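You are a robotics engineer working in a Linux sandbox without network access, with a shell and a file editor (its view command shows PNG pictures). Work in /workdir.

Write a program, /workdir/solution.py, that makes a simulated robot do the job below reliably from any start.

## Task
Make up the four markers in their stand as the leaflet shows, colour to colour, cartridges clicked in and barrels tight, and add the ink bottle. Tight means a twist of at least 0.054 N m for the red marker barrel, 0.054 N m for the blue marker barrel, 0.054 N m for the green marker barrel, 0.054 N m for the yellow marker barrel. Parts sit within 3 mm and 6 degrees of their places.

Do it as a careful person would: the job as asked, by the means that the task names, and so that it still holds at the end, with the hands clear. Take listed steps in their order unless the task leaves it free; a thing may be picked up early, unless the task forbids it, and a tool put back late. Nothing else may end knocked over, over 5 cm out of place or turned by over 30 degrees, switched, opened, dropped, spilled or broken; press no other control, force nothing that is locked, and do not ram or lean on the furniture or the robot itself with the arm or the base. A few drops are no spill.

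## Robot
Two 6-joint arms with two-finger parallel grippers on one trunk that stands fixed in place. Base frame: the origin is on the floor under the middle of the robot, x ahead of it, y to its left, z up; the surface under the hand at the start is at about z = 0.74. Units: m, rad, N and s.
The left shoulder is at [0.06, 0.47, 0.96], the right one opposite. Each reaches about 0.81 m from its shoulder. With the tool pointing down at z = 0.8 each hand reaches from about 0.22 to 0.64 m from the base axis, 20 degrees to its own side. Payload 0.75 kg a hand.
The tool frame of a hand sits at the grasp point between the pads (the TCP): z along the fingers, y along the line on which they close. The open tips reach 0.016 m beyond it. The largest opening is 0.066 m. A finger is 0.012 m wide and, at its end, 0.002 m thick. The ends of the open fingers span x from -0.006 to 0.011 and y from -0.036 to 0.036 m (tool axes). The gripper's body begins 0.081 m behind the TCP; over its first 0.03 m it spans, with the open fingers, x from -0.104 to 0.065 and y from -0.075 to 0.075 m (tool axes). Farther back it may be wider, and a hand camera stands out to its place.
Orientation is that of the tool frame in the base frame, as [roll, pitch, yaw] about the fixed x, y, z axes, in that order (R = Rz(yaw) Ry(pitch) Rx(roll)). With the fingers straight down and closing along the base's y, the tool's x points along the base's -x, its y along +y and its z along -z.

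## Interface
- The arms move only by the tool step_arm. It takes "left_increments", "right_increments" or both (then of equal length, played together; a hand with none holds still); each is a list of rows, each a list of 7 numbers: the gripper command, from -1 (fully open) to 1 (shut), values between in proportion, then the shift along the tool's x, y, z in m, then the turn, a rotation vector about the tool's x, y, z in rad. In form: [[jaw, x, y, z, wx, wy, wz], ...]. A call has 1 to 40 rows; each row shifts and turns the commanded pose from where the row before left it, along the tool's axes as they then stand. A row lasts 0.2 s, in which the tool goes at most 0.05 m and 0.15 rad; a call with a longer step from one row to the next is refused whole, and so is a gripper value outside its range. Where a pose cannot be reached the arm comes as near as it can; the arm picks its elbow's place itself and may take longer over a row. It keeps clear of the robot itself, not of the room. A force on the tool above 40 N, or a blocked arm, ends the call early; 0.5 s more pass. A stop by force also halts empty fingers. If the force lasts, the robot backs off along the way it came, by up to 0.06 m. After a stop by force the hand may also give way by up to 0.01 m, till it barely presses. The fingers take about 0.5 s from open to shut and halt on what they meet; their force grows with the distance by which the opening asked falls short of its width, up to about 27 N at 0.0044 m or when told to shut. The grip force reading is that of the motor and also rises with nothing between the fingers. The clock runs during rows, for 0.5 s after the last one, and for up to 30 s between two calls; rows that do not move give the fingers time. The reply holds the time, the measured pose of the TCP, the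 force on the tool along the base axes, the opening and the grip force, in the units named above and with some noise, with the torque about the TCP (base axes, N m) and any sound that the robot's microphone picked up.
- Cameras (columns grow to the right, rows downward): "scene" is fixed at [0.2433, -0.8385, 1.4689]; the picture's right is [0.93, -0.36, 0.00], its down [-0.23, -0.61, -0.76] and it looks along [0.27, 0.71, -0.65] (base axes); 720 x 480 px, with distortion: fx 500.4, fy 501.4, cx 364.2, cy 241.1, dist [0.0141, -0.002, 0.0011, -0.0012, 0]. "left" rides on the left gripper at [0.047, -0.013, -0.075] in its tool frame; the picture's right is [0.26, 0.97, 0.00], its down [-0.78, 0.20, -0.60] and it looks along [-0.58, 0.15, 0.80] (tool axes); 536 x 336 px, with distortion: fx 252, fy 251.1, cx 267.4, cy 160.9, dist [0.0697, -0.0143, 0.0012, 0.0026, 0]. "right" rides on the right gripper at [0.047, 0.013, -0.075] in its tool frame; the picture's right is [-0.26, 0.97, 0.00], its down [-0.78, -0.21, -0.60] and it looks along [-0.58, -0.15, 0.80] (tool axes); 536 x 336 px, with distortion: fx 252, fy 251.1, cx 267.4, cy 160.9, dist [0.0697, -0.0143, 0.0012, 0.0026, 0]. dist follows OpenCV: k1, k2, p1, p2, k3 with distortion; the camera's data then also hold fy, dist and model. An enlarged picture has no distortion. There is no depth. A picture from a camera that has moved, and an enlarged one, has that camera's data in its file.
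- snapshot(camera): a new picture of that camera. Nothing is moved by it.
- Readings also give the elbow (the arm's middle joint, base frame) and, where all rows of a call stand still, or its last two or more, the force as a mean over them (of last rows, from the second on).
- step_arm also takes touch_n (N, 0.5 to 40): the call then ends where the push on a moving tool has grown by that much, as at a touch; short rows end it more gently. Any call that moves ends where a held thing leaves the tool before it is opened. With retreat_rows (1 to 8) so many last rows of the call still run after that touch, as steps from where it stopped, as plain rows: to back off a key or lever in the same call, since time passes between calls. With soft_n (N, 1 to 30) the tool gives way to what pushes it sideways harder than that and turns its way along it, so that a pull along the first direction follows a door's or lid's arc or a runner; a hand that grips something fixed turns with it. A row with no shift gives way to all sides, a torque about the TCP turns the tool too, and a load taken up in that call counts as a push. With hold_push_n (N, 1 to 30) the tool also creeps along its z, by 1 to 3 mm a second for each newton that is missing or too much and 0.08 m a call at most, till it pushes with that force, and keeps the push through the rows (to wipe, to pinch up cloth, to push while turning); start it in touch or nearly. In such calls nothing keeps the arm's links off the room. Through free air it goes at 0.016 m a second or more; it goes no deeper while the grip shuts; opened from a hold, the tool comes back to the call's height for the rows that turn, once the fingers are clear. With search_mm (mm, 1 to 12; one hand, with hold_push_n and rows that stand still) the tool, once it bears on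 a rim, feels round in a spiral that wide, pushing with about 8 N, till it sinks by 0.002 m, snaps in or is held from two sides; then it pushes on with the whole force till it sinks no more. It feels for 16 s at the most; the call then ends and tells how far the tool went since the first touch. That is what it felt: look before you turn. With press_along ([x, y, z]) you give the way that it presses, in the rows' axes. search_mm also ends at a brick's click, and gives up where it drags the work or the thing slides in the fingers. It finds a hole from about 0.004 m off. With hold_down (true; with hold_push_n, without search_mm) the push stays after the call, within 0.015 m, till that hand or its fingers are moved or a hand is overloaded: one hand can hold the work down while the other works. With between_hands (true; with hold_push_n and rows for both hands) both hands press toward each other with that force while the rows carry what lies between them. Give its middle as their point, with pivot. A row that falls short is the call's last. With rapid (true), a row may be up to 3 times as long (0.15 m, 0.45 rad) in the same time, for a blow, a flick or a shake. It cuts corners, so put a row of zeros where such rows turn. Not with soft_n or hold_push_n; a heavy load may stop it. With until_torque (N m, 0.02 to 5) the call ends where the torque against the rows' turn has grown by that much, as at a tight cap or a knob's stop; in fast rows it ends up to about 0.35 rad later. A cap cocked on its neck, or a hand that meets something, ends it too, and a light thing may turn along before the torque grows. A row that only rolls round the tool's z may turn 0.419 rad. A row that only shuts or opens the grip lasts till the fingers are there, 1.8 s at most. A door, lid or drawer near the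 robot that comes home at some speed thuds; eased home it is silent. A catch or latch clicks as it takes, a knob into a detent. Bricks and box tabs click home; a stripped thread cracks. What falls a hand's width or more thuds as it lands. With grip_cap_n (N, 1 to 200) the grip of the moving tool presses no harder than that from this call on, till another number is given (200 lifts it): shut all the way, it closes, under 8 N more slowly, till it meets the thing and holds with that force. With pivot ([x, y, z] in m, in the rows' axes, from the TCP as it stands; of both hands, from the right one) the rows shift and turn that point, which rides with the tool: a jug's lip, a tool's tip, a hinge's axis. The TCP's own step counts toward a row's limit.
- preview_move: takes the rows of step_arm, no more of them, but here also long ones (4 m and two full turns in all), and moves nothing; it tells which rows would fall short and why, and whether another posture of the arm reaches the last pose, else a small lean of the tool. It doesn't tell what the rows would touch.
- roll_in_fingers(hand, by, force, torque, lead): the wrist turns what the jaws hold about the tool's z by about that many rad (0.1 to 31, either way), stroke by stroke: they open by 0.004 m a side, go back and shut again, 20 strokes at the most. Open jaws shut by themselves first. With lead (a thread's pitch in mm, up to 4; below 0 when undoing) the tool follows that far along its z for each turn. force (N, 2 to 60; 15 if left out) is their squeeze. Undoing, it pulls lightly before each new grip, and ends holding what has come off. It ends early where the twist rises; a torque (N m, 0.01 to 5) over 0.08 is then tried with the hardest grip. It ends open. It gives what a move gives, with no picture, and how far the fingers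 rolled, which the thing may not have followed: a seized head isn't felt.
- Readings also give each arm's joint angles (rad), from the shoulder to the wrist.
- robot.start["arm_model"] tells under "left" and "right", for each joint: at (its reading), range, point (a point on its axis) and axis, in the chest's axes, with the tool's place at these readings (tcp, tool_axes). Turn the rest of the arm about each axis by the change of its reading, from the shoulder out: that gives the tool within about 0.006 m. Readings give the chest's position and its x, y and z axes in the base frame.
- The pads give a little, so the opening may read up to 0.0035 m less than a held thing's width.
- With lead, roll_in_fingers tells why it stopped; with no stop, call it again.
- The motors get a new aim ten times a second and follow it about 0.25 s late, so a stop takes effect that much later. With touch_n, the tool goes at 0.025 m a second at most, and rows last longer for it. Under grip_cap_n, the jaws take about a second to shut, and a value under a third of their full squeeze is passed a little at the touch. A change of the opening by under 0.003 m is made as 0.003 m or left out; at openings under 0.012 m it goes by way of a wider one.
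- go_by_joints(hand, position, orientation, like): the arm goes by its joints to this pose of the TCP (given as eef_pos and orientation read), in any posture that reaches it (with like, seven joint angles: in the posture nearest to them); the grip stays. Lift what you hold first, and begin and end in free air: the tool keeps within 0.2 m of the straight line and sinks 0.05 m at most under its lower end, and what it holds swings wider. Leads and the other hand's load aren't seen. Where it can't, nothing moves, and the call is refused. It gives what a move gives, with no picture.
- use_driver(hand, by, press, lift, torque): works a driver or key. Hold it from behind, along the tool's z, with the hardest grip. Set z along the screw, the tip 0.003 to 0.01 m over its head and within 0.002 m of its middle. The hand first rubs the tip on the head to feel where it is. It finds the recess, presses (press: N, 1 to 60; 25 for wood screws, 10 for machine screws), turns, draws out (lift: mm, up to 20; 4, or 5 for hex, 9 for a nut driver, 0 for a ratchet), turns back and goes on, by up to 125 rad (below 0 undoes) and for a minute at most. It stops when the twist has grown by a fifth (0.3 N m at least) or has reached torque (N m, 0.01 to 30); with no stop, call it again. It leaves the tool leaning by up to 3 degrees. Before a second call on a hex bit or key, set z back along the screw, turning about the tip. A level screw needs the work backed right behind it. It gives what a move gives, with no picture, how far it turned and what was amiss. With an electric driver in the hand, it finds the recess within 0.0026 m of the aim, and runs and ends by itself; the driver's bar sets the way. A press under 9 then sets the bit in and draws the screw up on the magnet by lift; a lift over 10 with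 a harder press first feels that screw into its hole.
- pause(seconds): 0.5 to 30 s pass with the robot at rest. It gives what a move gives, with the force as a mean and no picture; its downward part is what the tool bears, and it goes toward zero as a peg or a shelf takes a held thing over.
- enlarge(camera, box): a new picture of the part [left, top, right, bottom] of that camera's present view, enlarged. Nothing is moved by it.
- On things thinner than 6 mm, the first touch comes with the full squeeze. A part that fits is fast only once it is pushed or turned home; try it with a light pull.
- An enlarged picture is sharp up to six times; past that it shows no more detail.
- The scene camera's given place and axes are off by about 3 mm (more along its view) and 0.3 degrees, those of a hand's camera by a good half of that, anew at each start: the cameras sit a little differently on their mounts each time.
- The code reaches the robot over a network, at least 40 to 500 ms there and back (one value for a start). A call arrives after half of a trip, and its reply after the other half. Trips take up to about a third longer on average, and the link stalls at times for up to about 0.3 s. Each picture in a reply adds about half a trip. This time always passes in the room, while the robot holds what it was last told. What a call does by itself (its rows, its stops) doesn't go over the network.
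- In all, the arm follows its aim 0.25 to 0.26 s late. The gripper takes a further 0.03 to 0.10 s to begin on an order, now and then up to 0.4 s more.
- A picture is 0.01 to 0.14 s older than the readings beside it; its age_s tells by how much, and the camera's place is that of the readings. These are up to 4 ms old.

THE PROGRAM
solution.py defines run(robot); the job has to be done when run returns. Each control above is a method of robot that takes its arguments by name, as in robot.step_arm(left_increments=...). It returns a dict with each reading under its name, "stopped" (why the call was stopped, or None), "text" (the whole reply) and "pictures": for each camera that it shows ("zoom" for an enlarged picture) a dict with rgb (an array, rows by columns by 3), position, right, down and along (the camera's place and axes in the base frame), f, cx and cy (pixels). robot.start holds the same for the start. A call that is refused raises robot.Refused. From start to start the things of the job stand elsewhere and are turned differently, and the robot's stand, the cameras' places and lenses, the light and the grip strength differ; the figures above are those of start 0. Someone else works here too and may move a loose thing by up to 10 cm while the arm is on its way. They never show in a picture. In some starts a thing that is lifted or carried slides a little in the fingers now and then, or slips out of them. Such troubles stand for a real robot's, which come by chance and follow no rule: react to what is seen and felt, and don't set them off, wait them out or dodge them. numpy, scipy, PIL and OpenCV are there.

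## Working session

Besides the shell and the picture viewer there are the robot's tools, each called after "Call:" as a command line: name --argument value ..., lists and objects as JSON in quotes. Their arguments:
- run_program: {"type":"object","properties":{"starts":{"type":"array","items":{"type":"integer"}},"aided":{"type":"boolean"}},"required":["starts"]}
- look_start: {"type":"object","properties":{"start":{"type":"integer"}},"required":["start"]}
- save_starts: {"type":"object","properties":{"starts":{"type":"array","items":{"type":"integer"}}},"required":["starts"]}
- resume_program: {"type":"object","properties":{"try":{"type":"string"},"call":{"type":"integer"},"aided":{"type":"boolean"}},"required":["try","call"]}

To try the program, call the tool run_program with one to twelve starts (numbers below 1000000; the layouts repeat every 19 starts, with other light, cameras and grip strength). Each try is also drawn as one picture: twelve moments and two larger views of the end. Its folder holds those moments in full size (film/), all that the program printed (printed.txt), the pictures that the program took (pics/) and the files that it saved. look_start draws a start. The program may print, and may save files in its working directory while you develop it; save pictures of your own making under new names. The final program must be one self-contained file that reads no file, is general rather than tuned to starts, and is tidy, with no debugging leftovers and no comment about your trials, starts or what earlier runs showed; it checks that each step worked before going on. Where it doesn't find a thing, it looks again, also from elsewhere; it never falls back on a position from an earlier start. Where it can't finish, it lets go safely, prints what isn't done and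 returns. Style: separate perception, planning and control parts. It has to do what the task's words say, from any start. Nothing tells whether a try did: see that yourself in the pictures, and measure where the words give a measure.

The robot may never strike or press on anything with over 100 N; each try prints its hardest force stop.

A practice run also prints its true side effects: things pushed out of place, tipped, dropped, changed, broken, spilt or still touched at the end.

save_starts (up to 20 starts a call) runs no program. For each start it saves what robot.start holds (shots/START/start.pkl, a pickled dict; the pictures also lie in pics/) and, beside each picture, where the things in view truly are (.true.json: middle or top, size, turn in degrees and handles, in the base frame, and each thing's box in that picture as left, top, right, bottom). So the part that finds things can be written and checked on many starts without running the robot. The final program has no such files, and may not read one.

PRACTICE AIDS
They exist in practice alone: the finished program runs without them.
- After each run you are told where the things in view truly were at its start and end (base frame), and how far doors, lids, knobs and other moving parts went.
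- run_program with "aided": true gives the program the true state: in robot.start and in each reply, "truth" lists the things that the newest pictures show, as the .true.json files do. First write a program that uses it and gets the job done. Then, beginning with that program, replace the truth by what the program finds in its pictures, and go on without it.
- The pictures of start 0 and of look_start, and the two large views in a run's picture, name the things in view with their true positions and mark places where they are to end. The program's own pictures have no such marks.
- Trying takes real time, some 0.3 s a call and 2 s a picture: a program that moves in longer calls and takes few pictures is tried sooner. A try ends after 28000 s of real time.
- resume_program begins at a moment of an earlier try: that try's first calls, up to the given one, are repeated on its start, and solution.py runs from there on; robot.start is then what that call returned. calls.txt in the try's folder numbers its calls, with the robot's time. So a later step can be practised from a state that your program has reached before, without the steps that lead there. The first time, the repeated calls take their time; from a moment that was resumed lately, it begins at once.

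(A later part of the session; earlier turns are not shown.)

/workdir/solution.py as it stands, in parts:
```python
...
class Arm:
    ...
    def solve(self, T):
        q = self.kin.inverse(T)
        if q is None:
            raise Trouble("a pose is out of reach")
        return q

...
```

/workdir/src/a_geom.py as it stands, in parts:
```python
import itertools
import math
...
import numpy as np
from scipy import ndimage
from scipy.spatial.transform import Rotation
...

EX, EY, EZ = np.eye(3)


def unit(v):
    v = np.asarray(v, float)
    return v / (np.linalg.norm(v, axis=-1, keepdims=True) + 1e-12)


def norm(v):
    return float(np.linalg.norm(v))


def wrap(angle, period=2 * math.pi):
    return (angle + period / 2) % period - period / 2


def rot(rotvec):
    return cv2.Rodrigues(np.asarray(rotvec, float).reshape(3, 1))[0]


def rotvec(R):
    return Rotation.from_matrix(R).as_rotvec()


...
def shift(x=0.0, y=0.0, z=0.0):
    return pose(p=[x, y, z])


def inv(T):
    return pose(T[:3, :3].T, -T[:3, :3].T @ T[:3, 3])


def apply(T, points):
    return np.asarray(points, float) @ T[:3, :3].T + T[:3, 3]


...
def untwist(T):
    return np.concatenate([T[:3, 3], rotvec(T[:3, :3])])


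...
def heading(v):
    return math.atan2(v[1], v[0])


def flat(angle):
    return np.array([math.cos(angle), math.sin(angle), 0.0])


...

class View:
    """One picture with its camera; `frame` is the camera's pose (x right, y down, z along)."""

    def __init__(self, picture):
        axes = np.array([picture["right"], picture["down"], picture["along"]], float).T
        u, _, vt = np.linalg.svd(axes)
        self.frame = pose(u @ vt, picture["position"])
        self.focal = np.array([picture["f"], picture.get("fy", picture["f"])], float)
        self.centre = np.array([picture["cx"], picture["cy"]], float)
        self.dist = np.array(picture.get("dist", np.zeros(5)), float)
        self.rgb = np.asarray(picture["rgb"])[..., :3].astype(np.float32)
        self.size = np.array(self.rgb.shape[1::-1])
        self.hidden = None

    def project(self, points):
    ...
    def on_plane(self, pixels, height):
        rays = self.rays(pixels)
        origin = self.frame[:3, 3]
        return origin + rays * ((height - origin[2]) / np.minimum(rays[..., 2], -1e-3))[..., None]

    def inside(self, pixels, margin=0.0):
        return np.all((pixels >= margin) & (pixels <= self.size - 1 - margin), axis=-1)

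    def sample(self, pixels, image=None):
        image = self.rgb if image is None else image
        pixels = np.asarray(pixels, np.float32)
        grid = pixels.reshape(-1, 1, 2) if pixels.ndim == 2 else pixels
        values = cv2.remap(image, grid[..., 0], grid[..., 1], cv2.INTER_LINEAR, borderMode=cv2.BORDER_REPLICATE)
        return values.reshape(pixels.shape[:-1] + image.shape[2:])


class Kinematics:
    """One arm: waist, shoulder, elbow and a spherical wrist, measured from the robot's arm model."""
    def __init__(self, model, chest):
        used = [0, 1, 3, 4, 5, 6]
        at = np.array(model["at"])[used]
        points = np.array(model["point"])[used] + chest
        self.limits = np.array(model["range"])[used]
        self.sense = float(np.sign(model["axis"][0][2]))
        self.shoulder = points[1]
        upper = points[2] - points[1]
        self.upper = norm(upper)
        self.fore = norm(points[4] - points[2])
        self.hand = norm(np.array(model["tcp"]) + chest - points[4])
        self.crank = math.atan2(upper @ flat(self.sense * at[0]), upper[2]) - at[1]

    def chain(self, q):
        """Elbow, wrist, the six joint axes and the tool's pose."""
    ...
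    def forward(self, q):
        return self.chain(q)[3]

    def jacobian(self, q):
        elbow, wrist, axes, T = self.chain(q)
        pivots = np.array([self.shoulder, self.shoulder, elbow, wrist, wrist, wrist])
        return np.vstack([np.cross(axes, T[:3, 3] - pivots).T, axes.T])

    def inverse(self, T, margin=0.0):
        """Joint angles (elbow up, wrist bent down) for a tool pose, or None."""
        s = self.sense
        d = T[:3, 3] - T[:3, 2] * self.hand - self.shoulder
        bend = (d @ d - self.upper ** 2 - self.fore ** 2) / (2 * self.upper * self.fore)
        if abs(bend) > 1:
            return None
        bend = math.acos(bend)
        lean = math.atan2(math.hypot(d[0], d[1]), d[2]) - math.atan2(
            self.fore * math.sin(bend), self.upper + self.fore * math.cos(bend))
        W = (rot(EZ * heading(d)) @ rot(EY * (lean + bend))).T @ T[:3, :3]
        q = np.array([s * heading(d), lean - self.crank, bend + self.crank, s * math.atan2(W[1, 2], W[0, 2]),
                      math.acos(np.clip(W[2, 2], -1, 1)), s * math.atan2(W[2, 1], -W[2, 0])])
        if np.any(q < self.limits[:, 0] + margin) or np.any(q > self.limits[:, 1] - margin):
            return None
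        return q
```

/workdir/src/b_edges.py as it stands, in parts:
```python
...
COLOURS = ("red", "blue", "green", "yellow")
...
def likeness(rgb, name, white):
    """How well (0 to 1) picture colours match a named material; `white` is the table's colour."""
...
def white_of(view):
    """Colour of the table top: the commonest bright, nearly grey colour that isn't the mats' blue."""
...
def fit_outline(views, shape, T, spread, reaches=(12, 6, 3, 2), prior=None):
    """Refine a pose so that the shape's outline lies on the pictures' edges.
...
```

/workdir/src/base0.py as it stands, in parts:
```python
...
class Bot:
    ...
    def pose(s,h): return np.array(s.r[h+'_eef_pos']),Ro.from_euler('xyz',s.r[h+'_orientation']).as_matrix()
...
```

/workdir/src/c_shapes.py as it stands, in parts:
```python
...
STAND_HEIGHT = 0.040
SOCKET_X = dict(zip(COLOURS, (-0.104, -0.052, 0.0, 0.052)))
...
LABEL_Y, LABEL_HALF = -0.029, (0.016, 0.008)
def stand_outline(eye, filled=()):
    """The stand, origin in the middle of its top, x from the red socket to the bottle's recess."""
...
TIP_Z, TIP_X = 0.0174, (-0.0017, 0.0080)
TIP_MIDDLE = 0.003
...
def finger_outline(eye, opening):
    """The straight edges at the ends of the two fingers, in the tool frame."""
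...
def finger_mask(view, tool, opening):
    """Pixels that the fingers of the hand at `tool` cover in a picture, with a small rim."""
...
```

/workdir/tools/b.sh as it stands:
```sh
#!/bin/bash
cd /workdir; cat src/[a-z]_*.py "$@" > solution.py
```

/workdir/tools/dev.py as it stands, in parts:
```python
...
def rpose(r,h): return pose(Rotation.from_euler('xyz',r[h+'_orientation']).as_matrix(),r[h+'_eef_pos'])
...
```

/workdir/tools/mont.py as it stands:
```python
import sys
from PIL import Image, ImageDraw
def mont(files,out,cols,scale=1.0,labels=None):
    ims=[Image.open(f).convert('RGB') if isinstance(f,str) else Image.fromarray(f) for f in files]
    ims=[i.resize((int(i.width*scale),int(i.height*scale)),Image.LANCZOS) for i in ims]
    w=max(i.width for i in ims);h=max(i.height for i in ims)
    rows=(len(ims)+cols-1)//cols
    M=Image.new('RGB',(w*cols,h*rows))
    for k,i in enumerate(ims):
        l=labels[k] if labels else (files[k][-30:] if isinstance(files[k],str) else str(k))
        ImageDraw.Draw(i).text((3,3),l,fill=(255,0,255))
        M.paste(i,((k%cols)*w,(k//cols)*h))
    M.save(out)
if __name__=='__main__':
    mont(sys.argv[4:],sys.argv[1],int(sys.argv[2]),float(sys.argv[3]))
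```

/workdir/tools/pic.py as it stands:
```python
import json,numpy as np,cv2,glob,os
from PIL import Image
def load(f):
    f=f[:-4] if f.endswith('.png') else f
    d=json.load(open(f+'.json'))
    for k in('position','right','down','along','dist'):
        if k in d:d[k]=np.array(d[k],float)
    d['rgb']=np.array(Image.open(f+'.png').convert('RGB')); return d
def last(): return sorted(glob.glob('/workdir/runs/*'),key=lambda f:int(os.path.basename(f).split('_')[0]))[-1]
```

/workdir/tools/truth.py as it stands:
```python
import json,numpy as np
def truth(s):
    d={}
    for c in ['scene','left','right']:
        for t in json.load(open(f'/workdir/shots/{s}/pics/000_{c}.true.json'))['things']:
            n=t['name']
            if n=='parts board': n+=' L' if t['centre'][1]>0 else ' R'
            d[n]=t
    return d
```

Call:
run_program --starts '[0]' --aided true

```text
start 0: the program ran to its end; ended at 72 s after 41 calls; force stops 0; side effects: none; picture: runs/009_start0/film.png
truly, at the start (base frame, m): marker stand middle [0.543, -0.091, 0.76], turned -55.0 degrees; red nib unit middle [0.335, 0.198, 0.748], turned 1.0 degrees; blue nib unit middle [0.473, 0.161, 0.756], turned -107.0 degrees; green nib unit middle [0.474, 0.299, 0.756], turned 130.0 degrees; yellow nib unit middle [0.331, 0.254, 0.748], turned -17.0 degrees; ink bottle middle [0.383, -0.433, 0.779], turned -154.0 degrees; red ink cartridge middle [0.561, 0.174, 0.779], turned -90.0 degrees; red marker barrel middle [0.527, -0.506, 0.789], turned -89.0 degrees; blue ink cartridge middle [0.561, 0.29, 0.779], turned -90.0 degrees; blue marker barrel middle [0.525, -0.416, 0.789], turned -89.0 degrees; green ink cartridge middle [0.561, 0.116, 0.779], turned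 -90.0 degrees; green marker barrel middle [0.44, -0.418, 0.789], turned -89.0 degrees; yellow ink cartridge middle [0.561, 0.232, 0.779], turned -90.0 degrees; yellow marker barrel middle [0.442, -0.508, 0.789], turned -89.0 degrees; parts board middle [0.506, 0.205, 0.753], turned -90.0 degrees
truly, at the end (base frame, m): marker stand middle [0.543, -0.091, 0.76], turned -55.0 degrees; red nib unit middle [0.335, 0.198, 0.748], turned 1.0 degrees; blue nib unit middle [0.473, 0.161, 0.756], turned -107.0 degrees; green nib unit middle [0.474, 0.299, 0.756], turned 130.0 degrees; yellow nib unit middle [0.331, 0.254, 0.748], turned -17.0 degrees; ink bottle middle [0.383, -0.433, 0.779], turned -154.0 degrees; red ink cartridge middle [0.561, 0.174, 0.779], turned -90.0 degrees; red marker barrel middle [0.527, -0.506, 0.789], turned -89.0 degrees; blue ink cartridge middle [0.561, 0.29, 0.779], turned -90.0 degrees; blue marker barrel middle [0.525, -0.416, 0.789], turned -89.0 degrees; green ink cartridge middle [0.561, 0.116, 0.779], turned -90.0 degrees; green marker barrel middle [0.44, -0.418, 0.789], turned -89.0 degrees; yellow ink cartridge middle [0.561, 0.232, 0.779], turned -90.0 degrees; yellow marker barrel middle [0.442, -0.508, 0.789], turned -89.0 degrees; parts board middle [0.506, 0.205, 0.753], turned -90.0 degrees; parts board middle [0.542, -0.486, 0.752], turned -89.0 degrees
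time_s: 1.4
left_eef_pos: [0.3598, 0.2129, 1.0236]
left_orientation: [3.135, -0.008, -3.141]
left_force: [2.4, -1.1, 1.7]
left_ft_torque: [0.13, 0.01, -0.02]
left_gripper_width: 0.066
left_gripper_force: 0.0
left_joint angles: [0.707, 0.131, 0.0, 1.529, 0.002, 1.494, 0.707]
left_elbow: [0.1349, 0.4059, 1.25]
right_eef_pos: [0.3997, -0.2492, 0.9499]
right_orientation: [-3.142, -0.002, -2.64]
right_force: [1.8, 1.7, 5.4]
right_ft_torque: [-0.16, 0.15, -0.03]
right_gripper_width: 0.066
right_gripper_force: 0.1
right_joint angles: [0.576, 0.208, 0.0, 1.674, 0.0, 1.262, 0.073]
right_elbow: [0.1611, -0.4051, 1.2409]
chest position: [0.0002, 0.0001, 0.96]
chest axes: [[1.0, 0.0, 0.0], [0.0, 1.0, 0.
goj 1.4 [-2. -2.  3. -1. -3.  0.] [ 0.3 -0.8  0.1]
 rest [-1. -4.  1.  0. -1.  1.] [ 0.2 -0.5  1.3]
 rest [-1. -5.  1. -0. -2.  0.] [ 0.3 -0.3  1.6]
goj same 0.9 [-1. -5.  0. -0. -1.  0.] [ 0.4 -0.2  1.8]
goj here 0.9 [ 0. -2. -1. -1.  0.  1.] [0.2 0.1 1. ]
 step 1 [ 2. -1. -0.  4.  5.  3.] [-1.4  0.9  0.8]
 step 1 [3. 1. 1. 6. 2. 4.] [-1.9  1.3 -0.4]
 step 1 [ 1.  4. -4.  5.  8. -1.] [-1.2  0.9 -0.1]
 step -1 [ -1. -38. -14.  -3.  -2.  -2.] [ 7.5  3.8 16. ]
 step -1 [ -5. -41. -10.   0.  -7.  -8.] [ 6.8  2.2 17.9]
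 step -1 [ -3. -33. -19.  -3.  -1.  -5.] [ 6.4  2.2 18.5]
back [ 4. -3.  4.  5. -7.  0.] [-1.   2.1  0.4]
 step 1 [ 3. -3.  1.  4.  0.  6.] [-1.1  1.5  1.1]
 step 1 [ 4. -5.  7.  4.  0.  3.] [-3.   0.5  0.3]
 step 1 [ 6. -1.  1.  6.  3.  5.] [-2.4  2.   0.4]
 step -1 [  0. -39. -14.   0.   1.  -2.] [ 6.4  4.7 16.8]
 step -1 [  0. -42. -10.   2.  -4.  -3.] [ 4.9  3.8 18.1]
 step -1 [ -2. -37. -19.  -1.   3.  -1.] [ 5.4  2.5 20.2]
back [-2. -1. -2.  0.  4. -3.] [ 0.3 -0.8  0.8]
 step 1 [ 3. -3.  5.  6. -1.  5.] [-2.4  1.5 -0.1]
 step 1 [ 4. -2.  6.  4. -2.  1.] [-2.6  0.8 -0.5]
 step 1 [ 4. -4.  6.  4.  2.  2.] [-2.9  0.4  0.5]
 step -1 [ -2. -40.  -9.  -2.  -6.  -6.] [ 6.6  3.6 15.5]
 step -1 [ -2. -36. -15.   0.  -2.  -3.] [ 6.2  3.5 17.3]
 step -1 [ -2. -39. -16.  -1.  -4.  -4.] [ 6.1  2.6 20.1]
back [  5. -38.  -0.   3.  -3.   2.] [-0.3  2.9 15.3]
goj 1.0 [4. 2. 3. 7. 8. 8.] [-3.7  0.7 -0.6]
goj 1.1 [ -4. -40. -14.  -6.  -9.  -3.] [ 7.1  1.4 19.9]
right hand would fall short: row 1 (row 1: joint 5 at its end (1 is at the shoulder); short by 0.152 m and 0.0 rad; no clear posture reaches the last pose from here)
```

```bash
cd /workdir; rm src/base0.py; python3 - <<'E'
import json
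for f in ['012_right','013_zoom']:
    print(json.load(open(f'runs/004_start9/pics/{f}.json')))
E
cat > src/d_find.py <<'E'


# ======================================================================
# Perception: finding the things in pictures
# ======================================================================

TABLE_Z = 0.740
STAND_TOP = TABLE_Z + STAND_HEIGHT
LOOSE = np.array([0.05, 0.05, 0.05, 0.3, 0.3, 0.3])


def patches(view, material, least=5):
    """Pixel lists of the connected patches of a material, the largest first."""
    mask = likeness(cv2.GaussianBlur(view.rgb, (0, 0), 0.7), material, view.white) > 0.5
    if view.hidden is not None:
        mask &= view.hidden < 0.5
    count, labels, stats, _ = cv2.connectedComponentsWithStats(mask.astype(np.uint8))
    order = [k for k in np.argsort(-stats[:, cv2.CC_STAT_AREA]) if k and stats[k, cv2.CC_STAT_AREA] >= least]
    return [np.argwhere(labels == k)[:, ::-1].astype(float) for k in order[:12]]


def surface_score(view, points, material):
    """Mean likeness of the picture to a material at the visible ones of some points."""
    pixels = view.pixels(points)
    seen = view.inside(pixels)
    if view.hidden is not None:
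        seen &= view.sample(pixels, view.hidden) < 0.5
    return float(np.sum(likeness(view.sample(pixels), material, view.white) * seen) / len(points))


def find_stand(view, filled=()):
    """The stand's best fit in a picture, found by its row of coloured labels, or None."""
    eye = view.frame[:3, 3]
    spots = {colour: [view.on_plane(patch.mean(0), STAND_TOP) for patch in patches(view, colour)] for colour in COLOURS}
    wood = np.array([[x, y, 0] for x in np.linspace(-0.13, 0.13, 6) for y in (-0.012, 0.03)])
    guesses = []
    for first, second in itertools.combinations(COLOURS, 2):
        for a, b in itertools.product(spots[first], spots[second]):
            scale = (SOCKET_X[second] - SOCKET_X[first]) / (norm(b - a) + 1e-9)
            if 0.75 < scale < 1.35:
                T = pose(rot(EZ * heading(b - a)), eye + (a - eye) * scale) @ shift(-SOCKET_X[first], -LABEL_Y)
                score = sum(surface_score(view, apply(T, [[x, LABEL_Y, 0]]), colour) for colour, x in SOCKET_X.items())
                guesses.append((score * surface_score(view, apply(T, wood), "wood"), T))
    guesses.sort(key=lambda guess: -guess[0])
    fits = [fit_outline([view], lambda e: stand_outline(e, filled), T, LOOSE, (12, 8, 5, 3, 2))
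            for score, T in guesses[:3] if score > 0.5]
    fits = [fit for fit in fits if fit.support > 0.5 and fit.count > 80 and fit.T[2, 2] > 0.95]
    return max(fits, key=lambda fit: fit.support * fit.count, default=None)
E
cat > tools/t1.py <<'E'
exec(open('/workdir/tools/dev.py').read())
import time
for s in range(19):
    st=pickle.load(open(f'shots/{s}/start.pkl','rb'));S=truth(s)['marker stand'];out=[]
    for c in('scene','left','right'):
        v=View(st['pictures'][c]);v.white=white_of(v)
        if c!='scene': v.hidden=finger_mask(v,rpose(st,c),.066)
        t=time.time();f=find_stand(v)
        out.append(f'{c} '+('-' if f is None else f"{((f.T[:3,3]-S['centre']-[0,0,.02])*1000).round(0)} {wrap(np.degrees(heading(f.T[:3,0]))-S['yaw'],360):.1f} s{f.support:.2f} n{f.count}"))
    print(s,' | '.join(out))
E
python3 tools/t1.py
```

```text
{'position': [0.41, -0.0621, 0.9774], 'right': [0.2507, 0.968, 0.0057], 'down': [0.775, -0.2043, 0.5981], 'along': [0.5802, -0.1455, -0.8014], 'f': 252.0, 'cx': 267.4, 'cy': 160.9, 'fy': 251.1, 'dist': [0.0697, -0.0143, 0.0012, 0.0026, 0], 'model': 'radial', 'age_s': 0.051}
{'position': [0.4101, -0.0621, 0.9775], 'right': [0.2507, 0.968, 0.0058], 'down': [0.775, -0.2043, 0.5982], 'along': [0.5802, -0.1455, -0.8014], 'f': 503.5, 'cx': 267.7, 'cy': 277.5, 'age_s': 0.038}
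0 scene [-7. -8. 12.] -0.2 s0.95 n431 | left - | right [  4. -13.  -9.] 1.6 s0.99 n333
1 scene [1. 4. 1.] 0.1 s0.81 n355 | left - | right [  6. -22.  -0.] -0.1 s0.95 n407
2 scene - | left [19. -6.  8.] 3.1 s0.99 n177 | right [-9.  4.  1.] -2.5 s0.99 n307
3 scene [ 28.  26. -55.] 0.1 s0.65 n274 | left - | right [-11.  -0.  -9.] 0.1 s0.99 n430
4 scene - | left - | right [-0. -0.  2.] 1.5 s0.99 n294
5 scene [ 5.  9. -3.] 0.3 s0.78 n347 | left - | right [-9. 10.  2.] -1.6 s0.99 n350
6 scene [-7. -8. 12.] -0.1 s0.93 n380 | left - | right [-11.  13.  -1.] 0.1 s0.98 n311
7 scene [-11.   8.  16.] -0.6 s0.53 n244 | left - | right [ -2. -19. -10.] 0.5 s0.99 n404
8 scene - | left - | right [-13.   3.  -2.] -1.0 s0.98 n391
9 scene [10. -9. -9.] 0.6 s0.88 n401 | left [ -8.  32. -20.] -1.9 s0.99 n193 | right [11. -9.  2.] 1.9 s0.99 n430
10 scene [-1. -6.  4.] 0.5 s0.98 n395 | left [9. 2. 1.] 3.1 s0.98 n181 | right [11.  9.  4.] -2.2 s0.99 n237
11 scene [-3. 10.  7.] 0.4 s0.65 n291 | left - | right [  2. -26. -10.] -1.8 s0.97 n368
12 scene [-14.   8.  28.] 0.7 s0.77 n338 | left - | right [14. -8.  8.] -1.3 s0.89 n370
13 scene [-3. -5.  6.] 0.5 s0.86 n394 | left - | right [ 2. 12.  4.] -0.7 s0.99 n414
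14 scene - | left - | right [-1. -6.  0.] -3.1 s0.95 n301
15 scene [-15. -11.  19.] -1.1 s0.57 n269 | left [  7.  20. -26.] 1.6 s0.99 n128 | right [  0. -18.  -1.] -2.7 s0.98 n305
16 scene - | left - | right [11. -6.  7.] -0.4 s0.94 n335
17 scene [-6. 14.  6.] 1.1 s0.50 n272 | left - | right [-2. -2. -1.] 0.6 s0.98 n325
18 scene [ 1. -5.  6.] -0.8 s0.81 n364 | left - | right [-7. -8. -4.] 1.4 s0.98 n379
```

```bash
cd /workdir; cat > src/f_control.py <<'E'


# ======================================================================
# Control: one arm, with its joints' friction and zero errors made up for
# ======================================================================

FULL_OPENING = 0.066
STIFFNESS = np.array([43.0, 265.0, 227.0, 10.0, 37.0, 10.0])   # N m per rad
JOINT_STEP = np.array([0.07, 0.07, 0.09, 0.14, 0.14, 0.14])    # rad per row in free air
STILL = [0.0] * 6


class Link:
    """The robot's controls, with the newest readings and the sounds heard kept at hand."""

    def __init__(self, robot):
        self.robot, self.state, self.heard = robot, robot.start, ""

    def call(self, control, **arguments):
        try:
            reply = getattr(self.robot, control)(**arguments)
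        except self.robot.Refused as refusal:
            raise Trouble(f"{control} was refused ({refusal})") from refusal
        if "time_s" in reply:
            self.state = reply
        return reply


class Arm:
    """Moves one hand. All poses are true ones: the readings, corrected by the joints' zero errors."""

    def __init__(self, link, name, kinematics):
        self.link, self.name, self.kin = link, name, kinematics
        self.given_mount = inv(self.read_pose()) @ View(link.state["pictures"][name]).frame
        self.mount = self.given_mount
        self.white = None
        self.jaw = -1.0
        self.sense = np.ones(6)
        self.aim, self.aim_known = self.read_joints(), False

    # ---- readings

    def reading(self, key):
        return self.link.state[f"{self.name}_{key}"]

    def read_pose(self):
        return pose(Rotation.from_euler("xyz", self.reading("orientation")).as_matrix(), self.reading("eef_pos"))

    def read_joints(self, read=None):
        """The coarse joint readings, sharpened by the finer reading of the tool's pose."""
        q = np.array(self.reading("joint angles"), float)[[0, 1, 3, 4, 5, 6]]
        model, read = self.kin.forward(q), self.read_pose() if read is None else read
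        scale = np.array([1e4] * 3 + [2e3] * 3)
        gap = np.concatenate([read[:3, 3] - model[:3, 3], rotvec(read[:3, :3] @ model[:3, :3].T)]) * scale
        J = self.kin.jacobian(q) * scale[:, None]
        return q + np.linalg.solve(J.T @ J + np.eye(6) * 1e6, J.T @ gap)

    @property
    def joints(self):
        return self.read_joints() + self.kin.zero_error

    @property
    def tool(self):
        return self.kin.forward(self.joints)

    @property
    def opening(self):
        return float(self.reading("gripper_width"))

    def look(self, at=None, zoom=1.0):
        """A picture of the hand's camera, enlarged about the points `at` if they are given."""
        if at is None:
            picture = self.link.call("snapshot", camera=self.name)["pictures"][self.name]
        else:
            whole = View(self.link.robot.start["pictures"][self.name])
            whole.frame = self.tool @ self.mount
            pixels = whole.pixels(np.reshape(at, (-1, 3)))
            size = whole.size / np.clip(min(zoom, *(whole.size / (np.ptp(pixels, axis=0) + 1e-6))), 1.0, 6.0)
            corner = np.clip((pixels.min(0) + pixels.max(0) - size) / 2, 0, whole.size - size)
            box = [int(value) for value in (*corner, *(corner + size))]
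            picture = self.link.call("enlarge", camera=self.name, box=box)["pictures"]["zoom"]
        view = View(picture)
        view.read_joints = self.read_joints(view.frame @ inv(self.given_mount))
        view.tool = self.kin.forward(view.read_joints + self.kin.zero_error)
        view.frame = view.tool @ self.mount
        view.hidden = finger_mask(view, view.tool, self.opening)
        view.white = white_of(view) if self.white is None else self.white
        return view

    # ---- joint motion

    def friction(self, q):
        """Middle and half width of the band by which each joint's aim leads its reading."""
        load = self.kin.shoulder_load(q)
        return (np.array([0, -1 - 2.7 * load, -7.5, 0, 0, 0]) / 1000,
                np.array([2.0, 10 + 1.4 * abs(load), 7.5, 3.2, 4.0, 3.0]) / 1000)

    def lead(self, q, sense):
        middle, half = self.friction(q)
        return middle + half * sense

    def send(self, aims, rest=1, **options):
        """Play joint aims as rows, then rest. Returns whether the rows ran to their end."""
        rows, last, planned = [], self.kin.forward(self.aim), self.aim
        for aim in aims:
            step = untwist(inv(last) @ self.kin.forward(aim))
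            parts = int(max(norm(step[:3]) / 0.046, norm(step[3:]) / 0.142)) + 1
            for k in range(1, parts + 1):
                following = self.kin.forward(planned + (aim - planned) * k / parts)
                rows.append(untwist(inv(last) @ following).tolist())
                last = following
            planned = aim
        rows = [[self.jaw] + row for row in rows + [STILL] * rest]
        for first in range(0, len(rows), 40):
            reply = self.link.call("step_arm", **{f"{self.name}_increments": rows[first:first + 40]}, **options)
            if reply["stopped"] or "out of reach" in reply["text"]:
                self.lose_aim()
                return False
        self.aim = planned
        return True

    def lose_aim(self):
        """After a stop the commanded pose is only known to lie near the measured one."""
        self.aim, self.aim_known = self.read_joints(), False

    def reset_aim(self):
        """In free air, set the commanded pose to a known one where the hand stands."""
        self.sense = np.zeros(6)
        aim = self.read_joints() + self.lead(self.joints, self.sense)
        T = self.kin.forward(aim)
        self.link.call("go_by_joints", hand=self.name, position=T[:3, 3].tolist(), like=np.insert(aim, 2, 0).tolist(),
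                       orientation=Rotation.from_matrix(T[:3, :3]).as_euler("xyz").tolist())
        self.aim, self.aim_known = aim, True

    def follow(self, path, rest=1, **options):
        """Run through true joint angles, each joint's aim leading by its friction."""
        start, sense = self.joints, self.sense
        offset = self.aim - self.read_joints() - self.lead(start, sense)
        aims, anchor = [], start
        for q in path:
            moved = np.abs(q - anchor) > 0.0005
            sense, anchor = np.where(moved, np.sign(q - anchor), sense), np.where(moved, q, anchor)
            if self.aim_known:
                offset = offset * np.where((sense != self.sense) | (np.abs(q - start) > 0.03), 0.0, 1.0)
            aims.append(q - self.kin.zero_error + self.lead(q, sense) + offset)
        self.sense = sense
        return self.send(aims, rest, **options)

    def swing(self, *stations):
        """Go through free air by straight lines in the joints' angles."""
        if not self.aim_known:
            self.reset_aim()
        path = [self.joints]
        for q in stations:
            here, count = path[-1], int(np.abs((q - path[-1]) / JOINT_STEP).max()) + 1
            path += [here + (q - here) * k / count for k in range(1, count + 1)]
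        if not self.follow(path[1:]):
            raise Trouble(f"the {self.name} arm was stopped on its way")

    def glide(self, goal, step=0.02, **options):
        """Move the tool along a straight line."""
        return self.follow(self.kin.line(self.tool, goal, step), **options)

    def settle(self, goal, point=(0.0, 0.0, 0.0), tolerance=(0.0005, 0.0005, 0.001), turn=0.012, tries=6):
        """Nudge the joints that serve best until a point of the tool is at its goal. Returns what is left."""
        scale = 1 / np.concatenate([tolerance, np.full(3, turn)])
        for attempt in range(tries + 1):
            q = self.joints
            T = self.kin.forward(q)
            gap = np.concatenate([apply(goal, point) - apply(T, point), rotvec(goal[:3, :3] @ T[:3, :3].T)])
            if max(norm(gap[:2] * scale[:2]), abs(gap[2] * scale[2]), norm(gap[3:]) / turn) < 1 or attempt == tries:
                return gap[:3]
            J = self.kin.jacobian(q, point) * scale[:, None]
            step = best_nudge(J, gap * scale, self.sense, self.friction(q)[1])
            sense = np.where(step != 0, np.sign(step), self.sense)
            self.send([self.aim + step + 0.8 * (self.lead(q, sense) - self.lead(q, self.sense))])
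            self.sense = sense

    def grip(self, opening, rest=1, **options):
        self.jaw = float(np.clip(1 - 2 * opening / FULL_OPENING, -1, 1))
        return self.send([], rest, **options)


def best_nudge(J, gap, sense, band):
    """The joint steps that close a gap best, given that each joint moved, and more so one reversed, lands unsurely."""
    best, lowest = np.zeros(6), math.inf
    for used in itertools.product((False, True), repeat=6):
        used = np.array(used)
        if used.any():
            step = np.zeros(6)
            step[used] = np.linalg.solve(J[:, used].T @ J[:, used] + np.eye(used.sum()) * 400, J[:, used].T @ gap)
            unsure = used * (0.001 + 0.2 * band * (step * sense < 0))
            cost = np.sum((J @ step - gap) ** 2) + np.sum((J * unsure) ** 2)
            if cost < lowest:
                best, lowest = step, cost
    return best
E
python3 - <<'E'
import re
p='/workdir/src/a_geom.py';s=open(p).read()
s=s.replace('''EX, EY, EZ = np.eye(3)
''','''EX, EY, EZ = np.eye(3)
DOWN = np.diag([-1.0, 1.0, -1.0])


class Trouble(Exception):
    """A step didn't go as planned."""
''')
s=s.replace('''class View:
''','''def pointing(azimuth, tilt=0.0, spin=0.0):
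    """Tool orientation: the fingers tilted from straight down toward an azimuth, the camera behind them at no spin."""
    return rot(EZ * azimuth) @ rot(-EY * tilt) @ DOWN @ rot(EZ * spin)


class View:
''')
s=s.replace('''        self.hidden = None
''','''        self.hidden = self.white = self.tool = self.read_joints = None
''')
s=s.replace('''        self.crank = math.atan2(upper @ flat(self.sense * at[0]), upper[2]) - at[1]
''','''        self.crank = math.atan2(upper @ flat(self.sense * at[0]), upper[2]) - at[1]
        self.zero_error = np.zeros(6)
''')
s=s.replace('''    def jacobian(self, q):
''','''    def jacobian(self, q, point=(0.0, 0.0, 0.0)):
''').replace("np.cross(axes, T[:3, 3] - pivots).T, axes.T])\n","""np.cross(axes, apply(T, point) - pivots).T, axes.T])

    def shoulder_load(self, q):
        \"\"\"Torque of the arm's weight about the shoulder, in N m.\"\"\"
        elbow, wrist, axes, T = self.chain(q)
        moment = 0.93 * (elbow - self.shoulder) + 0.77 * (wrist - self.shoulder) + 0.32 * (T[:3, 3] - self.shoulder)
        return float(np.cross(moment, -9.81 * EZ) @ axes[1])
""")
s=s.replace('''        if np.any(q < self.limits[:, 0] + margin) or np.any(q > self.limits[:, 1] - margin):
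            return None
        return q
''','''        return q if self.leeway(q) > margin else None

    def leeway(self, q):
        """How far the joints are from their ends, from a stretched elbow and from a straight wrist."""
        read = q - self.zero_error
        return min(*(read - self.limits[:, 0] - 0.03), *(self.limits[:, 1] - 0.03 - read),
                   0.5 * (min(q[2], read[2]) - self.crank - 0.12), min(q[4], read[4]) - 0.12)

    def line(self, start, goal, step=0.02, turn=0.12):
        """Joint angles along a straight line of the tool."""
        move, spin = goal[:3, 3] - start[:3, 3], rotvec(start[:3, :3].T @ goal[:3, :3])
        count = max(1, math.ceil(max(norm(move) / step, norm(spin) / turn)))
        path = [self.inverse(pose(start[:3, :3] @ rot(spin * k / count), start[:3, 3] + move * k / count), -0.02)
                for k in range(1, count + 1)]
        if any(q is None for q in path):
            raise Trouble("a pose is out of reach")
        return path
''')
open(p,'w').write(s)
E
cat > src/e_calib.py <<'E'


# ======================================================================
# Perception: the joints' zero errors, from sightings of the stand
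# ======================================================================


def stand_pose(place):
    return pose(rot(EZ * place[2]), [place[0], place[1], STAND_TOP])


def place_of(T):
    return np.array([T[0, 3], T[1, 3], heading(T[:3, 0])])


class Sighting:
    """The stand as one hand saw it: its pose in the tool frame, and how far to trust that."""

    def __init__(self, kinematics, view, fit):
        self.kin, self.read_joints = kinematics, view.read_joints
        self.seen = inv(view.tool) @ fit.T
        lever = np.eye(6)
        lever[:3, 3:] = np.cross(inv(self.seen)[:3, 3], np.eye(3)).T
        wobble = lever @ np.diag(np.square([0.0003] * 3 + [0.002] * 3)) @ lever.T
        floor = np.diag(np.square([0.0003] * 3 + [0.004, 0.002, 0.001]))
        self.whiten = np.linalg.inv(np.linalg.cholesky(2 * fit.covariance + wobble + floor))

    def stand(self, zero_error=None):
        return self.kin.forward(self.read_joints + (self.kin.zero_error if zero_error is None else zero_error)) @ self.seen


def calibrate(groups):
    """Set the arms' zero errors so that in each group of sightings the stand lies level at one place.

    Returns each group's place and the misfit of each of its sightings (about 1 if it fits).
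    """
    arms = list({id(s.kin): s.kin for group in groups for s in group}.values())

    def misfits(x):
        errors = {id(kin): x[6 * k:6 * k + 6] for k, kin in enumerate(arms)}
        places = x[6 * len(arms):].reshape(-1, 3)
        return [[s.whiten @ untwist(inv(s.stand(errors[id(s.kin)])) @ stand_pose(place)) for s in group]
                for group, place in zip(groups, places)]

    def residuals(x):
        return np.concatenate([gap for group in misfits(x) for gap in group] + [x[:6 * len(arms)] / 0.05])

    x = np.concatenate([kin.zero_error for kin in arms] + [place_of(group[-1].stand()) for group in groups])
    x = least_squares(residuals, x, loss="soft_l1", f_scale=2.0, x_scale=0.01, max_nfev=25, xtol=1e-5).x
    for k, kin in enumerate(arms):
        kin.zero_error = x[6 * k:6 * k + 6]
    return x[6 * len(arms):].reshape(-1, 3), [[norm(gap) / math.sqrt(6) for gap in group] for group in misfits(x)]


def camera_mount(views, given_mount):
    """The camera's true pose on the hand, from where the wide open fingers show in its pictures."""
    local = [copy.copy(view) for view in views]
    for view in local:
        view.frame, view.hidden = given_mount, None
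    fit = fit_outline(local, lambda eye: finger_outline(eye, FULL_OPENING), np.eye(4), [0.002] * 3 + [0.003] * 3,
                      (10, 6, 3, 2))
    return inv(fit.T) @ given_mount
E
sed -i 's/^import itertools/import copy\nimport itertools/; s/^from scipy import ndimage/from scipy import ndimage\nfrom scipy.optimize import least_squares/' src/a_geom.py
cat > exp/base2.py <<'E'

import pickle
np.set_printoptions(precision=4,suppress=True,linewidth=200)
_Link=Link
class Link(_Link):
    def __init__(s,robot): super().__init__(robot);s.truth={};s.n=0;s.note(robot.start);s.views=[]
    def note(s,r):
        for t in (r.get('truth') or []): s.truth[t['name']]=t
    def call(s,n,**k):
        r=super().call(n,**k);s.note(r)
        if n not in('snapshot','enlarge'): s.n+=1
        for key in r:
            if 'reach' in key or 'sound' in key or 'stopped in' in key or 'hear' in key: print('   !',key,r[key])
        return r
def mm(T): return (untwist(T)*[1000,1000,1000,57.3,57.3,57.3]).round(1)
def show(a,tag,goal=None):
    T=a.tool
    print(tag,a.link.state['time_s'],T[:3,3],'' if goal is None else ('err',((T[:3,3]-goal[:3,3])*1000).round(1).tolist(),round(float(np.degrees(norm(rotvec(T[:3,:3].T@goal[:3,:3])))),2)),'lag',((a.aim-a.read_joints()-a.friction(a.joints)[0])*1000).round(0),'F',a.reading('force'),a.reading('ft_torque'),'w',a.opening,a.reading('gripper_force'))
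def keep(k,tag,v,**x):
    w=copy.copy(v);w.rgb=w.rgb.astype(np.uint8);w.hidden=None if w.hidden is None else w.hidden.astype(np.uint8)
    k.views.append((tag,w.__dict__,x));pickle.dump(k.views[-1],open(f'view_{len(k.views):03d}_{tag}.pkl','wb'))
def camera_over(a,target,R,d,px=(0,-.25)):
    axis=R@a.mount[:3,:3]@unit([px[0],px[1],1])
    return pose(R,target-d*axis-R@a.mount[:3,3])
def setup(robot):
    k=Link(robot)
    A={h:Arm(k,h,Kinematics(robot.start['arm_model'][h],np.array([0,0,.96]))) for h in('left','right')}
    return k,A
def park(a):
    s=np.sign(a.kin.shoulder[1]);a.swing(a.kin.inverse(pose(pointing(0),[.33,s*.42,1.0])))
def calib(k,a,S,n=7,seed=0):
    rng=np.random.default_rng(seed);G=[];V=[];C=[]
    for i in range(3000):
        az=heading(S[:3,3]-a.kin.shoulder)
        R=pointing(az+rng.uniform(-1.2,1.2),rng.uniform(0,.7),rng.uniform(-2.5,2.5))
        T=camera_over(a,S[:3,3],R,rng.uniform(.2,.36));q=a.kin.inverse(T,.15)
        if q is None or T[2,3]<.88 or T[0,3]>.52 or abs(q[3])>1.7 or (T@a.mount)[2,3]-.78<.6*norm((T@a.mount-S)[:3,3]): continue
        C.append(q)
    C=np.array(C);pick=[C[np.argmin(np.abs(C-a.joints).max(1))]]
    while len(pick)<n: pick.append(C[np.argmax(np.min([np.linalg.norm((C-p)*[2,2,2,1,1,.7],axis=1) for p in pick],0))])
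    while pick:
        q=pick.pop(int(np.argmin([np.abs(p-a.joints).max() for p in pick])))
        a.swing(q);v=a.look();V.append(v)
    a.mount=camera_mount(V,a.given_mount);a.white=np.median([v.white for v in V],0)
    for v in V:
        v.frame=v.tool@a.mount;v.white=a.white;f=find_stand(v)
        if f: G.append(Sighting(a.kin,v,f))
        else: keep(k,'nostand',v)
    print(a.name,len(C),'mount',mm(inv(a.given_mount)@a.mount),'white',a.white)
    return G
E
cat > exp/e7.py <<'E'
def run(robot):
    k,A=setup(robot);L,R=A['left'],A['right']
    t=k.truth['marker stand'];S=stand_pose([*t['centre'][:2],np.radians(t['yaw'])])
    park(L);G=calib(k,R,S);P,m=calibrate([G]);print('right alone',P,np.round(m,1),np.degrees(R.kin.zero_error))
    park(R);G2=calib(k,L,S);P,m=calibrate([G2]);print('left alone',P,np.round(m,1),np.degrees(L.kin.zero_error))
    P,m=calibrate([G+G2]);print('both',P,'true',place_of(S),np.round(m,1),np.degrees(R.kin.zero_error),np.degrees(L.kin.zero_error))
    for s in G+G2: print('  ',mm(inv(stand_pose(P[0]))@s.stand()))
    park(L);S=stand_pose(P[0])
    rng=np.random.default_rng(0)
    for p,az,tilt in [([.31,-.2,.88],.8,0),([.44,-.08,.88],.8,0),([.42,0,.88],1.5,.9)]:
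        g=pose(pointing(az,tilt),p);R.swing(R.kin.inverse(g));show(R,'swing',g)
        for i in range(5):
            g=shift(*rng.normal(0,.002,3))@g;n=k.n;e=R.settle(g);print('  settle',k.n-n,(e*1000).round(1),end='')
        print()
        for i in range(2):
            g=shift(z=-.015)@g;R.glide(g,.005);show(R,' down',g)
        g=shift(z=.05)@g;R.glide(g,.01);show(R,' up',g)
    # drag by the nearest hole
    holes=[apply(S,[x,0,0]) for x in(-.104,.106)];h=min(holes,key=lambda p:norm(p-R.kin.shoulder));az=heading(h-R.kin.shoulder)
    R.grip(0)
    for tilt in(0,.15,.3,.45):
        g=pose(pointing(az,tilt),h-EZ*.008)@shift(-TIP_MIDDLE,0,-TIP_Z)
        if R.kin.inverse(g,.08) is not None and R.kin.inverse(g@shift(z=-.05),.08) is not None: break
    print('tilt',tilt)
    R.swing(R.kin.inverse(g@shift(z=-.06)));R.glide(g@shift(z=-.015));R.settle(g@shift(z=-.015));R.glide(g,.005);show(R,'in',g)
    d=unit(np.array([.33,-.1,.77])-h)*[1,1,0]
    for i in range(8):
        g=pose(p=d*.015)@g;R.follow([R.kin.inverse(pose(p=-d*.005*j)@g) for j in(2,1,0)]);show(R,'drag',g)
    keep(k,'drag',R.look())
    R.glide(R.tool@shift(z=-.06));R.grip(.066);park(R)
E
tools/b.sh exp/base2.py exp/e7.py
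```

```text
(no output)
```

Call:
run_program --starts '[0]' --aided true

```text
start 0: the program ran to its end; ended at 208 s after 136 calls; force stops 0; side effects: none; picture: runs/010_start0/film.png
truly, at the start (base frame, m): marker stand middle [0.543, -0.091, 0.76], turned -55.0 degrees; red nib unit middle [0.335, 0.198, 0.748], turned 1.0 degrees; blue nib unit middle [0.473, 0.161, 0.756], turned -107.0 degrees; green nib unit middle [0.474, 0.299, 0.756], turned 130.0 degrees; yellow nib unit middle [0.331, 0.254, 0.748], turned -17.0 degrees; ink bottle middle [0.383, -0.433, 0.779], turned -154.0 degrees; red ink cartridge middle [0.561, 0.174, 0.779], turned -90.0 degrees; red marker barrel middle [0.527, -0.506, 0.789], turned -89.0 degrees; blue ink cartridge middle [0.561, 0.29, 0.779], turned -90.0 degrees; blue marker barrel middle [0.525, -0.416, 0.789], turned -89.0 degrees; green ink cartridge middle [0.561, 0.116, 0.779], turned -90.0 degrees; green marker barrel middle [0.44, -0.418, 0.789], turned -89.0 degrees; yellow ink cartridge middle [0.561, 0.232, 0.779], turned -90.0 degrees; yellow marker barrel middle [0.442, -0.508, 0.789], turned -89.0 degrees; parts board middle [0.506, 0.205, 0.753], turned -90.0 degrees
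truly, at the end (base frame, m): marker stand middle [0.486, -0.076, 0.76], turned -73.0 degrees; blue nib unit middle [0.473, 0.161, 0.756], turned -107.0 degrees; ink bottle middle [0.383, -0.433, 0.779], turned -154.0 degrees; red ink cartridge middle [0.561, 0.174, 0.779], turned -90.0 degrees; red marker barrel middle [0.527, -0.506, 0.789], turned -89.0 degrees; blue ink cartridge middle [0.561, 0.29, 0.779], turned -90.0 degrees; blue marker barrel middle [0.525, -0.416, 0.789], turned -89.0 degrees; green ink cartridge middle [0.561, 0.116, 0.779], turned -90.0 degrees; green marker barrel middle [0.44, -0.418, 0.789], turned -89.0 degrees; yellow ink cartridge middle [0.561, 0.232, 0.779], turned -90.0 degrees; yellow marker barrel middle [0.442, -0.508, 0.789], turned -89.0 degrees; parts board middle [0.542, -0.486, 0.752], turned -89.0 degrees; parts board middle [0.506, 0.205, 0.753], turned -90.0 degrees
14.7, -1.3] [-0.09, 0.23, 0.0] w 0.066 0.0
 down 144.4 [ 0.441  -0.0809  0.8468] ('err', [-1.1, 0.2, -2.0], 0.27) lag [-3. 20.  4.  2.  0.  1.] F [2.5, 3.0, 4.1] [-0.22, 0.08, -0.01] w 0.066 0.0
 up 146.5 [ 0.4422 -0.0812  0.8959] ('err', [0.1, -0.1, -2.9], 0.77) lag [ -2. -36.   9.  -5. -12.   4.] F [-2.2, -0.6, -5.5] [0.21, -0.11, -0.03] w 0.066 0.0
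swing 150.2 [0.419  0.0003 0.8781] ('err', [-1.0, 0.3, -1.9], 0.68) lag [ -5. -23.  13.  26.  -5. -25.] F [11.2, 9.9, -4.7] [-0.02, 0.09, 0.23] w 0.066 0.1
  settle 1 [-0.1 -0.5 -0.2]  settle 1 [-0.2 -0.1  0.2]  settle 4 [-0.3  0.4 -0.4]  settle 6 [-0.3  0.9 -0.6]  settle 6 [ 0.1  0.3 -1.3]
 down 172.0 [ 0.4223 -0.0013  0.8692] ('err', [-1.2, -0.1, -1.3], 0.48) lag [-1. 17. -6.  6. -4. -2.] F [-9.9, -8.2, 2.6] [-0.12, -0.16, -0.17] w 0.066 0.1
 down 173.5 [ 0.4236 -0.0007  0.8561] ('err', [0.2, 0.5, 0.6], 0.23) lag [ 1. 18. 10. 10. -3. -7.] F [2.3, 0.4, 3.1] [0.0, 0.14, 0.24] w 0.066 0.1
 up 175.4 [ 0.4221 -0.0016  0.9026] ('err', [-1.4, -0.4, -2.9], 0.46) lag [ -4. -22. -11.   2.   6.   3.] F [-1.4, -1.0, -6.9] [0.05, -0.15, -0.17] w 0.066 0.0
tilt 0.3
in 189.6 [ 0.6078 -0.1726  0.7877] ('err', [-1.2, 0.1, -1.8], 0.3) lag [-3. 20. -7.  3. -6. -2.] F [-12.5, -6.7, 4.1] [-0.15, 0.19, 0.04] w 0.0 20.8
drag 191.1 [ 0.5993 -0.1734  0.7895] ('err', [4.7, -4.5, -0.1], 0.65) lag [ 10. -27.  15.   5.  -2.   0.] F [23.2, 9.1, -4.9] [-0.16, 0.09, 0.0] w 0.0 20.9
drag 192.5 [ 0.589  -0.1733  0.794 ] ('err', [9.0, -8.1, 4.5], 1.36) lag [ 24. -19.  15.  15.   1.   2.] F [23.1, 4.8, -5.0] [-0.06, 0.02, -0.02] w 0.0 20.1
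drag 194.1 [ 0.5757 -0.1697  0.7965] ('err', [10.2, -8.2, 7.0], 1.42) lag [ 19. -14.  15.  10.   2.   7.] F [23.1, 7.1, -2.6] [-0.14, 0.05, 0.02] w 0.0 21.0
drag 195.6 [ 0.5646 -0.1703  0.7969] ('err', [13.7, -12.4, 7.3], 1.71) lag [28. -7. 15. 14.  9. 12.] F [23.2, 5.3, -0.8] [-0.12, -0.01, 0.03] w 0.0 20.6
drag 197.1 [ 0.5523 -0.1705  0.7966] ('err', [15.8, -16.3, 7.0], 1.8) lag [36. -1. 19. 17.  7.  8.] F [23.2, 3.0, 1.1] [-0.06, -0.01, -0.04] w 0.0 20.0
drag 198.7 [ 0.5415 -0.1691  0.7962] ('err', [19.6, -18.6, 6.7], 2.31) lag [44.  6. 14. 18. 10. 11.] F [23.9, 1.1, 4.1] [-0.11, 0.09, -0.03] w 0.0 20.3
drag 200.2 [ 0.5297 -0.1664  0.7961] ('err', [22.3, -19.6, 6.6], 2.53) lag [48. 10. 19. 24.  9.  9.] F [25.0, -0.4, 5.1] [-0.11, 0.07, -0.04] w 0.0 20.6
drag 201.7 [ 0.5167 -0.1632  0.7962] ('err', [23.9, -20.1, 6.7], 2.53) lag [52. 13. 22. 24.  5. 11.] F [23.0, -2.6, 5.3] [0.12, -0.16, -0.02] w 0.0 20.4
```

```bash
cd /workdir; head -32 runs/010_start0/printed.txt | cut -c1-260
```

```text
right 1456 mount [ 1.5  1.1 -2.7 -0.1 -0.2 -0. ] white [222.38 214.52 214.96]
right alone [[ 0.5488 -0.087  -0.9545]] [[0.5 0.9 0.6 0.6 0.7 0.7 0.8]] [ 0.      0.1922 -0.5486  1.397  -1.9098  1.1617]
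left 355 mount [-1.9  0.4  0.4  0.   0.1 -0.3] white [229.6  219.2  203.88]
left alone [[ 0.5323 -0.101  -0.9561]] [[0.8 1.  0.7 0.5 0.7 0.6 0.5]] [ 0.     -0.1617 -0.0815  2.8704  0.8125  1.2533]
both [[ 0.5484 -0.0861 -0.9386]] true [ 0.543  -0.091  -0.9599] [[1.3 1.4 0.9 1.2 0.8 0.8 1.  0.9 1.  1.2 0.9 1.  1.  1.2]] [ 0.0626  0.189  -0.536   1.4721 -1.9673  0.3737] [-1.6786 -0.2941  0.1214  2.7506  0.8129  0.5823]
   [-2.1  0.9  0.3 -0.1  0.2  0.1]
   [-2.4  0.6 -0.6  0.1 -0.1  0.1]
   [-1.3  1.4 -0.5  0.5 -0.  -0. ]
   [-1.   0.4 -1.8  0.3 -0.2 -0.1]
   [ 0.4 -0.3  0.4  0.2  0.2 -0.3]
   [ 0.5 -0.1  0.6  0.4  0.1 -0.2]
   [ 1.1 -0.2 -0.3  0.4 -0.1 -0.2]
   [0.3 0.3 0.4 0.9 0.3 0.2]
   [0.2 0.1 0.9 0.6 0.5 0.1]
   [ 1.9  0.1 -0.7  0.5 -0.1  0. ]
   [-1.2 -0.6  0.3  0.5  0.4  0. ]
   [-1.   0.   0.6  0.6  0.6  0.1]
   [-0.1 -0.6 -2.2 -0.1  0.1  0.1]
   [0.2 1.2 0.1 1.  0.6 0.3]
swing 77.9 [ 0.3109 -0.1994  0.8794] ('err', [0.9, 0.6, -0.6], 0.29) lag [ 2. 14. -5. -3. -2.  2.] F [-5.9, -7.4, 1.3] [-0.09, 0.23, -0.05] w 0.066 0.2
  settle 1 [ 0.3 -0.1  0.7]  settle 6 [ 0.  -0.4 -0.2]  settle 6 [ 0.4 -0.2  0.6]  settle 6 [0.5 0.9 1.2]  settle 6 [-1.3  0.6  0.2]
 down 106.8 [ 0.3064 -0.2     0.8641] ('err', [0.5, 1.2, 0.9], 0.14) lag [ 1. 16. 10.  1. -7. -1.] F [1.0, 0.9, 2.8] [0.07, -0.15, 0.06] w 0.066 0.0
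 down 108.5 [ 0.306  -0.2007  0.8486] ('err', [0.1, 0.4, 0.4], 0.18) lag [ 1. 15. 14. -6. -8.  6.] F [1.8, 1.6, 5.0] [-0.21, 0.13, 0.01] w 0.066 0.0
 up 110.4 [ 0.3058 -0.2021  0.8972] ('err', [-0.1, -0.9, -1.0], 0.41) lag [  1. -20.  -7.  -2.   1.   6.] F [-0.7, -0.2, -7.0] [0.22, -0.14, -0.02] w 0.066 0.1
swing 113.5 [ 0.4378 -0.0794  0.8791] ('err', [-2.2, 0.6, -0.9], 0.59) lag [-5. 17. -2.  1. -6. -3.] F [-12.7, -14.3, -1.8] [0.15, -0.2, 0.02] w 0.066 0.0
  settle 6 [-1.8 -0.7  0.1]  settle 1 [-0.1  0.4 -0.1]  settle 6 [-1.  -1.3 -0.9]  settle 6 [-0.  -0.6 -0.3]  settle 6 [-0.9 -1.3 -0.7]
 down 142.9 [ 0.4424 -0.0805  0.8632] ('err', [0.4, 0.5, -0.6], 0.21) lag [  1. -23.   9.  -0.  -2.  -1.] F [15.6, 14.7, -1.3] [-0.09, 0.23, 0.0] w 0.066 0.0
 down 144.4 [ 0.441  -0.0809  0.8468] ('err', [-1.1, 0.2, -2.0], 0.27) lag [-3. 20.  4.  2.  0.  1.] F [2.5, 3.0, 4.1] [-0.22, 0.08, -0.01] w 0.066 0.0
 up 146.5 [ 0.4422 -0.0812  0.8959] ('err', [0.1, -0.1, -2.9], 0.77) lag [ -2. -36.   9.  -5. -12.   4.] F [-2.2, -0.6, -5.5] [0.21, -0.11, -0.03] w 0.066 0.0
swing 150.2 [0.419  0.0003 0.8781] ('err', [-1.0, 0.3, -1.9], 0.68) lag [ -5. -23.  13.  26.  -5. -25.] F [11.2, 9.9, -4.7] [-0.02, 0.09, 0.23] w 0.066 0.1
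  settle 1 [-0.1 -0.5 -0.2]  settle 1 [-0.2 -0.1  0.2]  settle 4 [-0.3  0.4 -0.4]  settle 6 [-0.3  0.9 -0.6]  settle 6 [ 0.1  0.3 -1.3]
 down 172.0 [ 0.4223 -0.0013  0.8692] ('err', [-1.2, -0.1, -1.3], 0.48) lag [-1. 17. -6.  6. -4. -2.] F [-9.9, -8.2, 2.6] [-0.12, -0.16, -0.17] w 0.066 0.1
```

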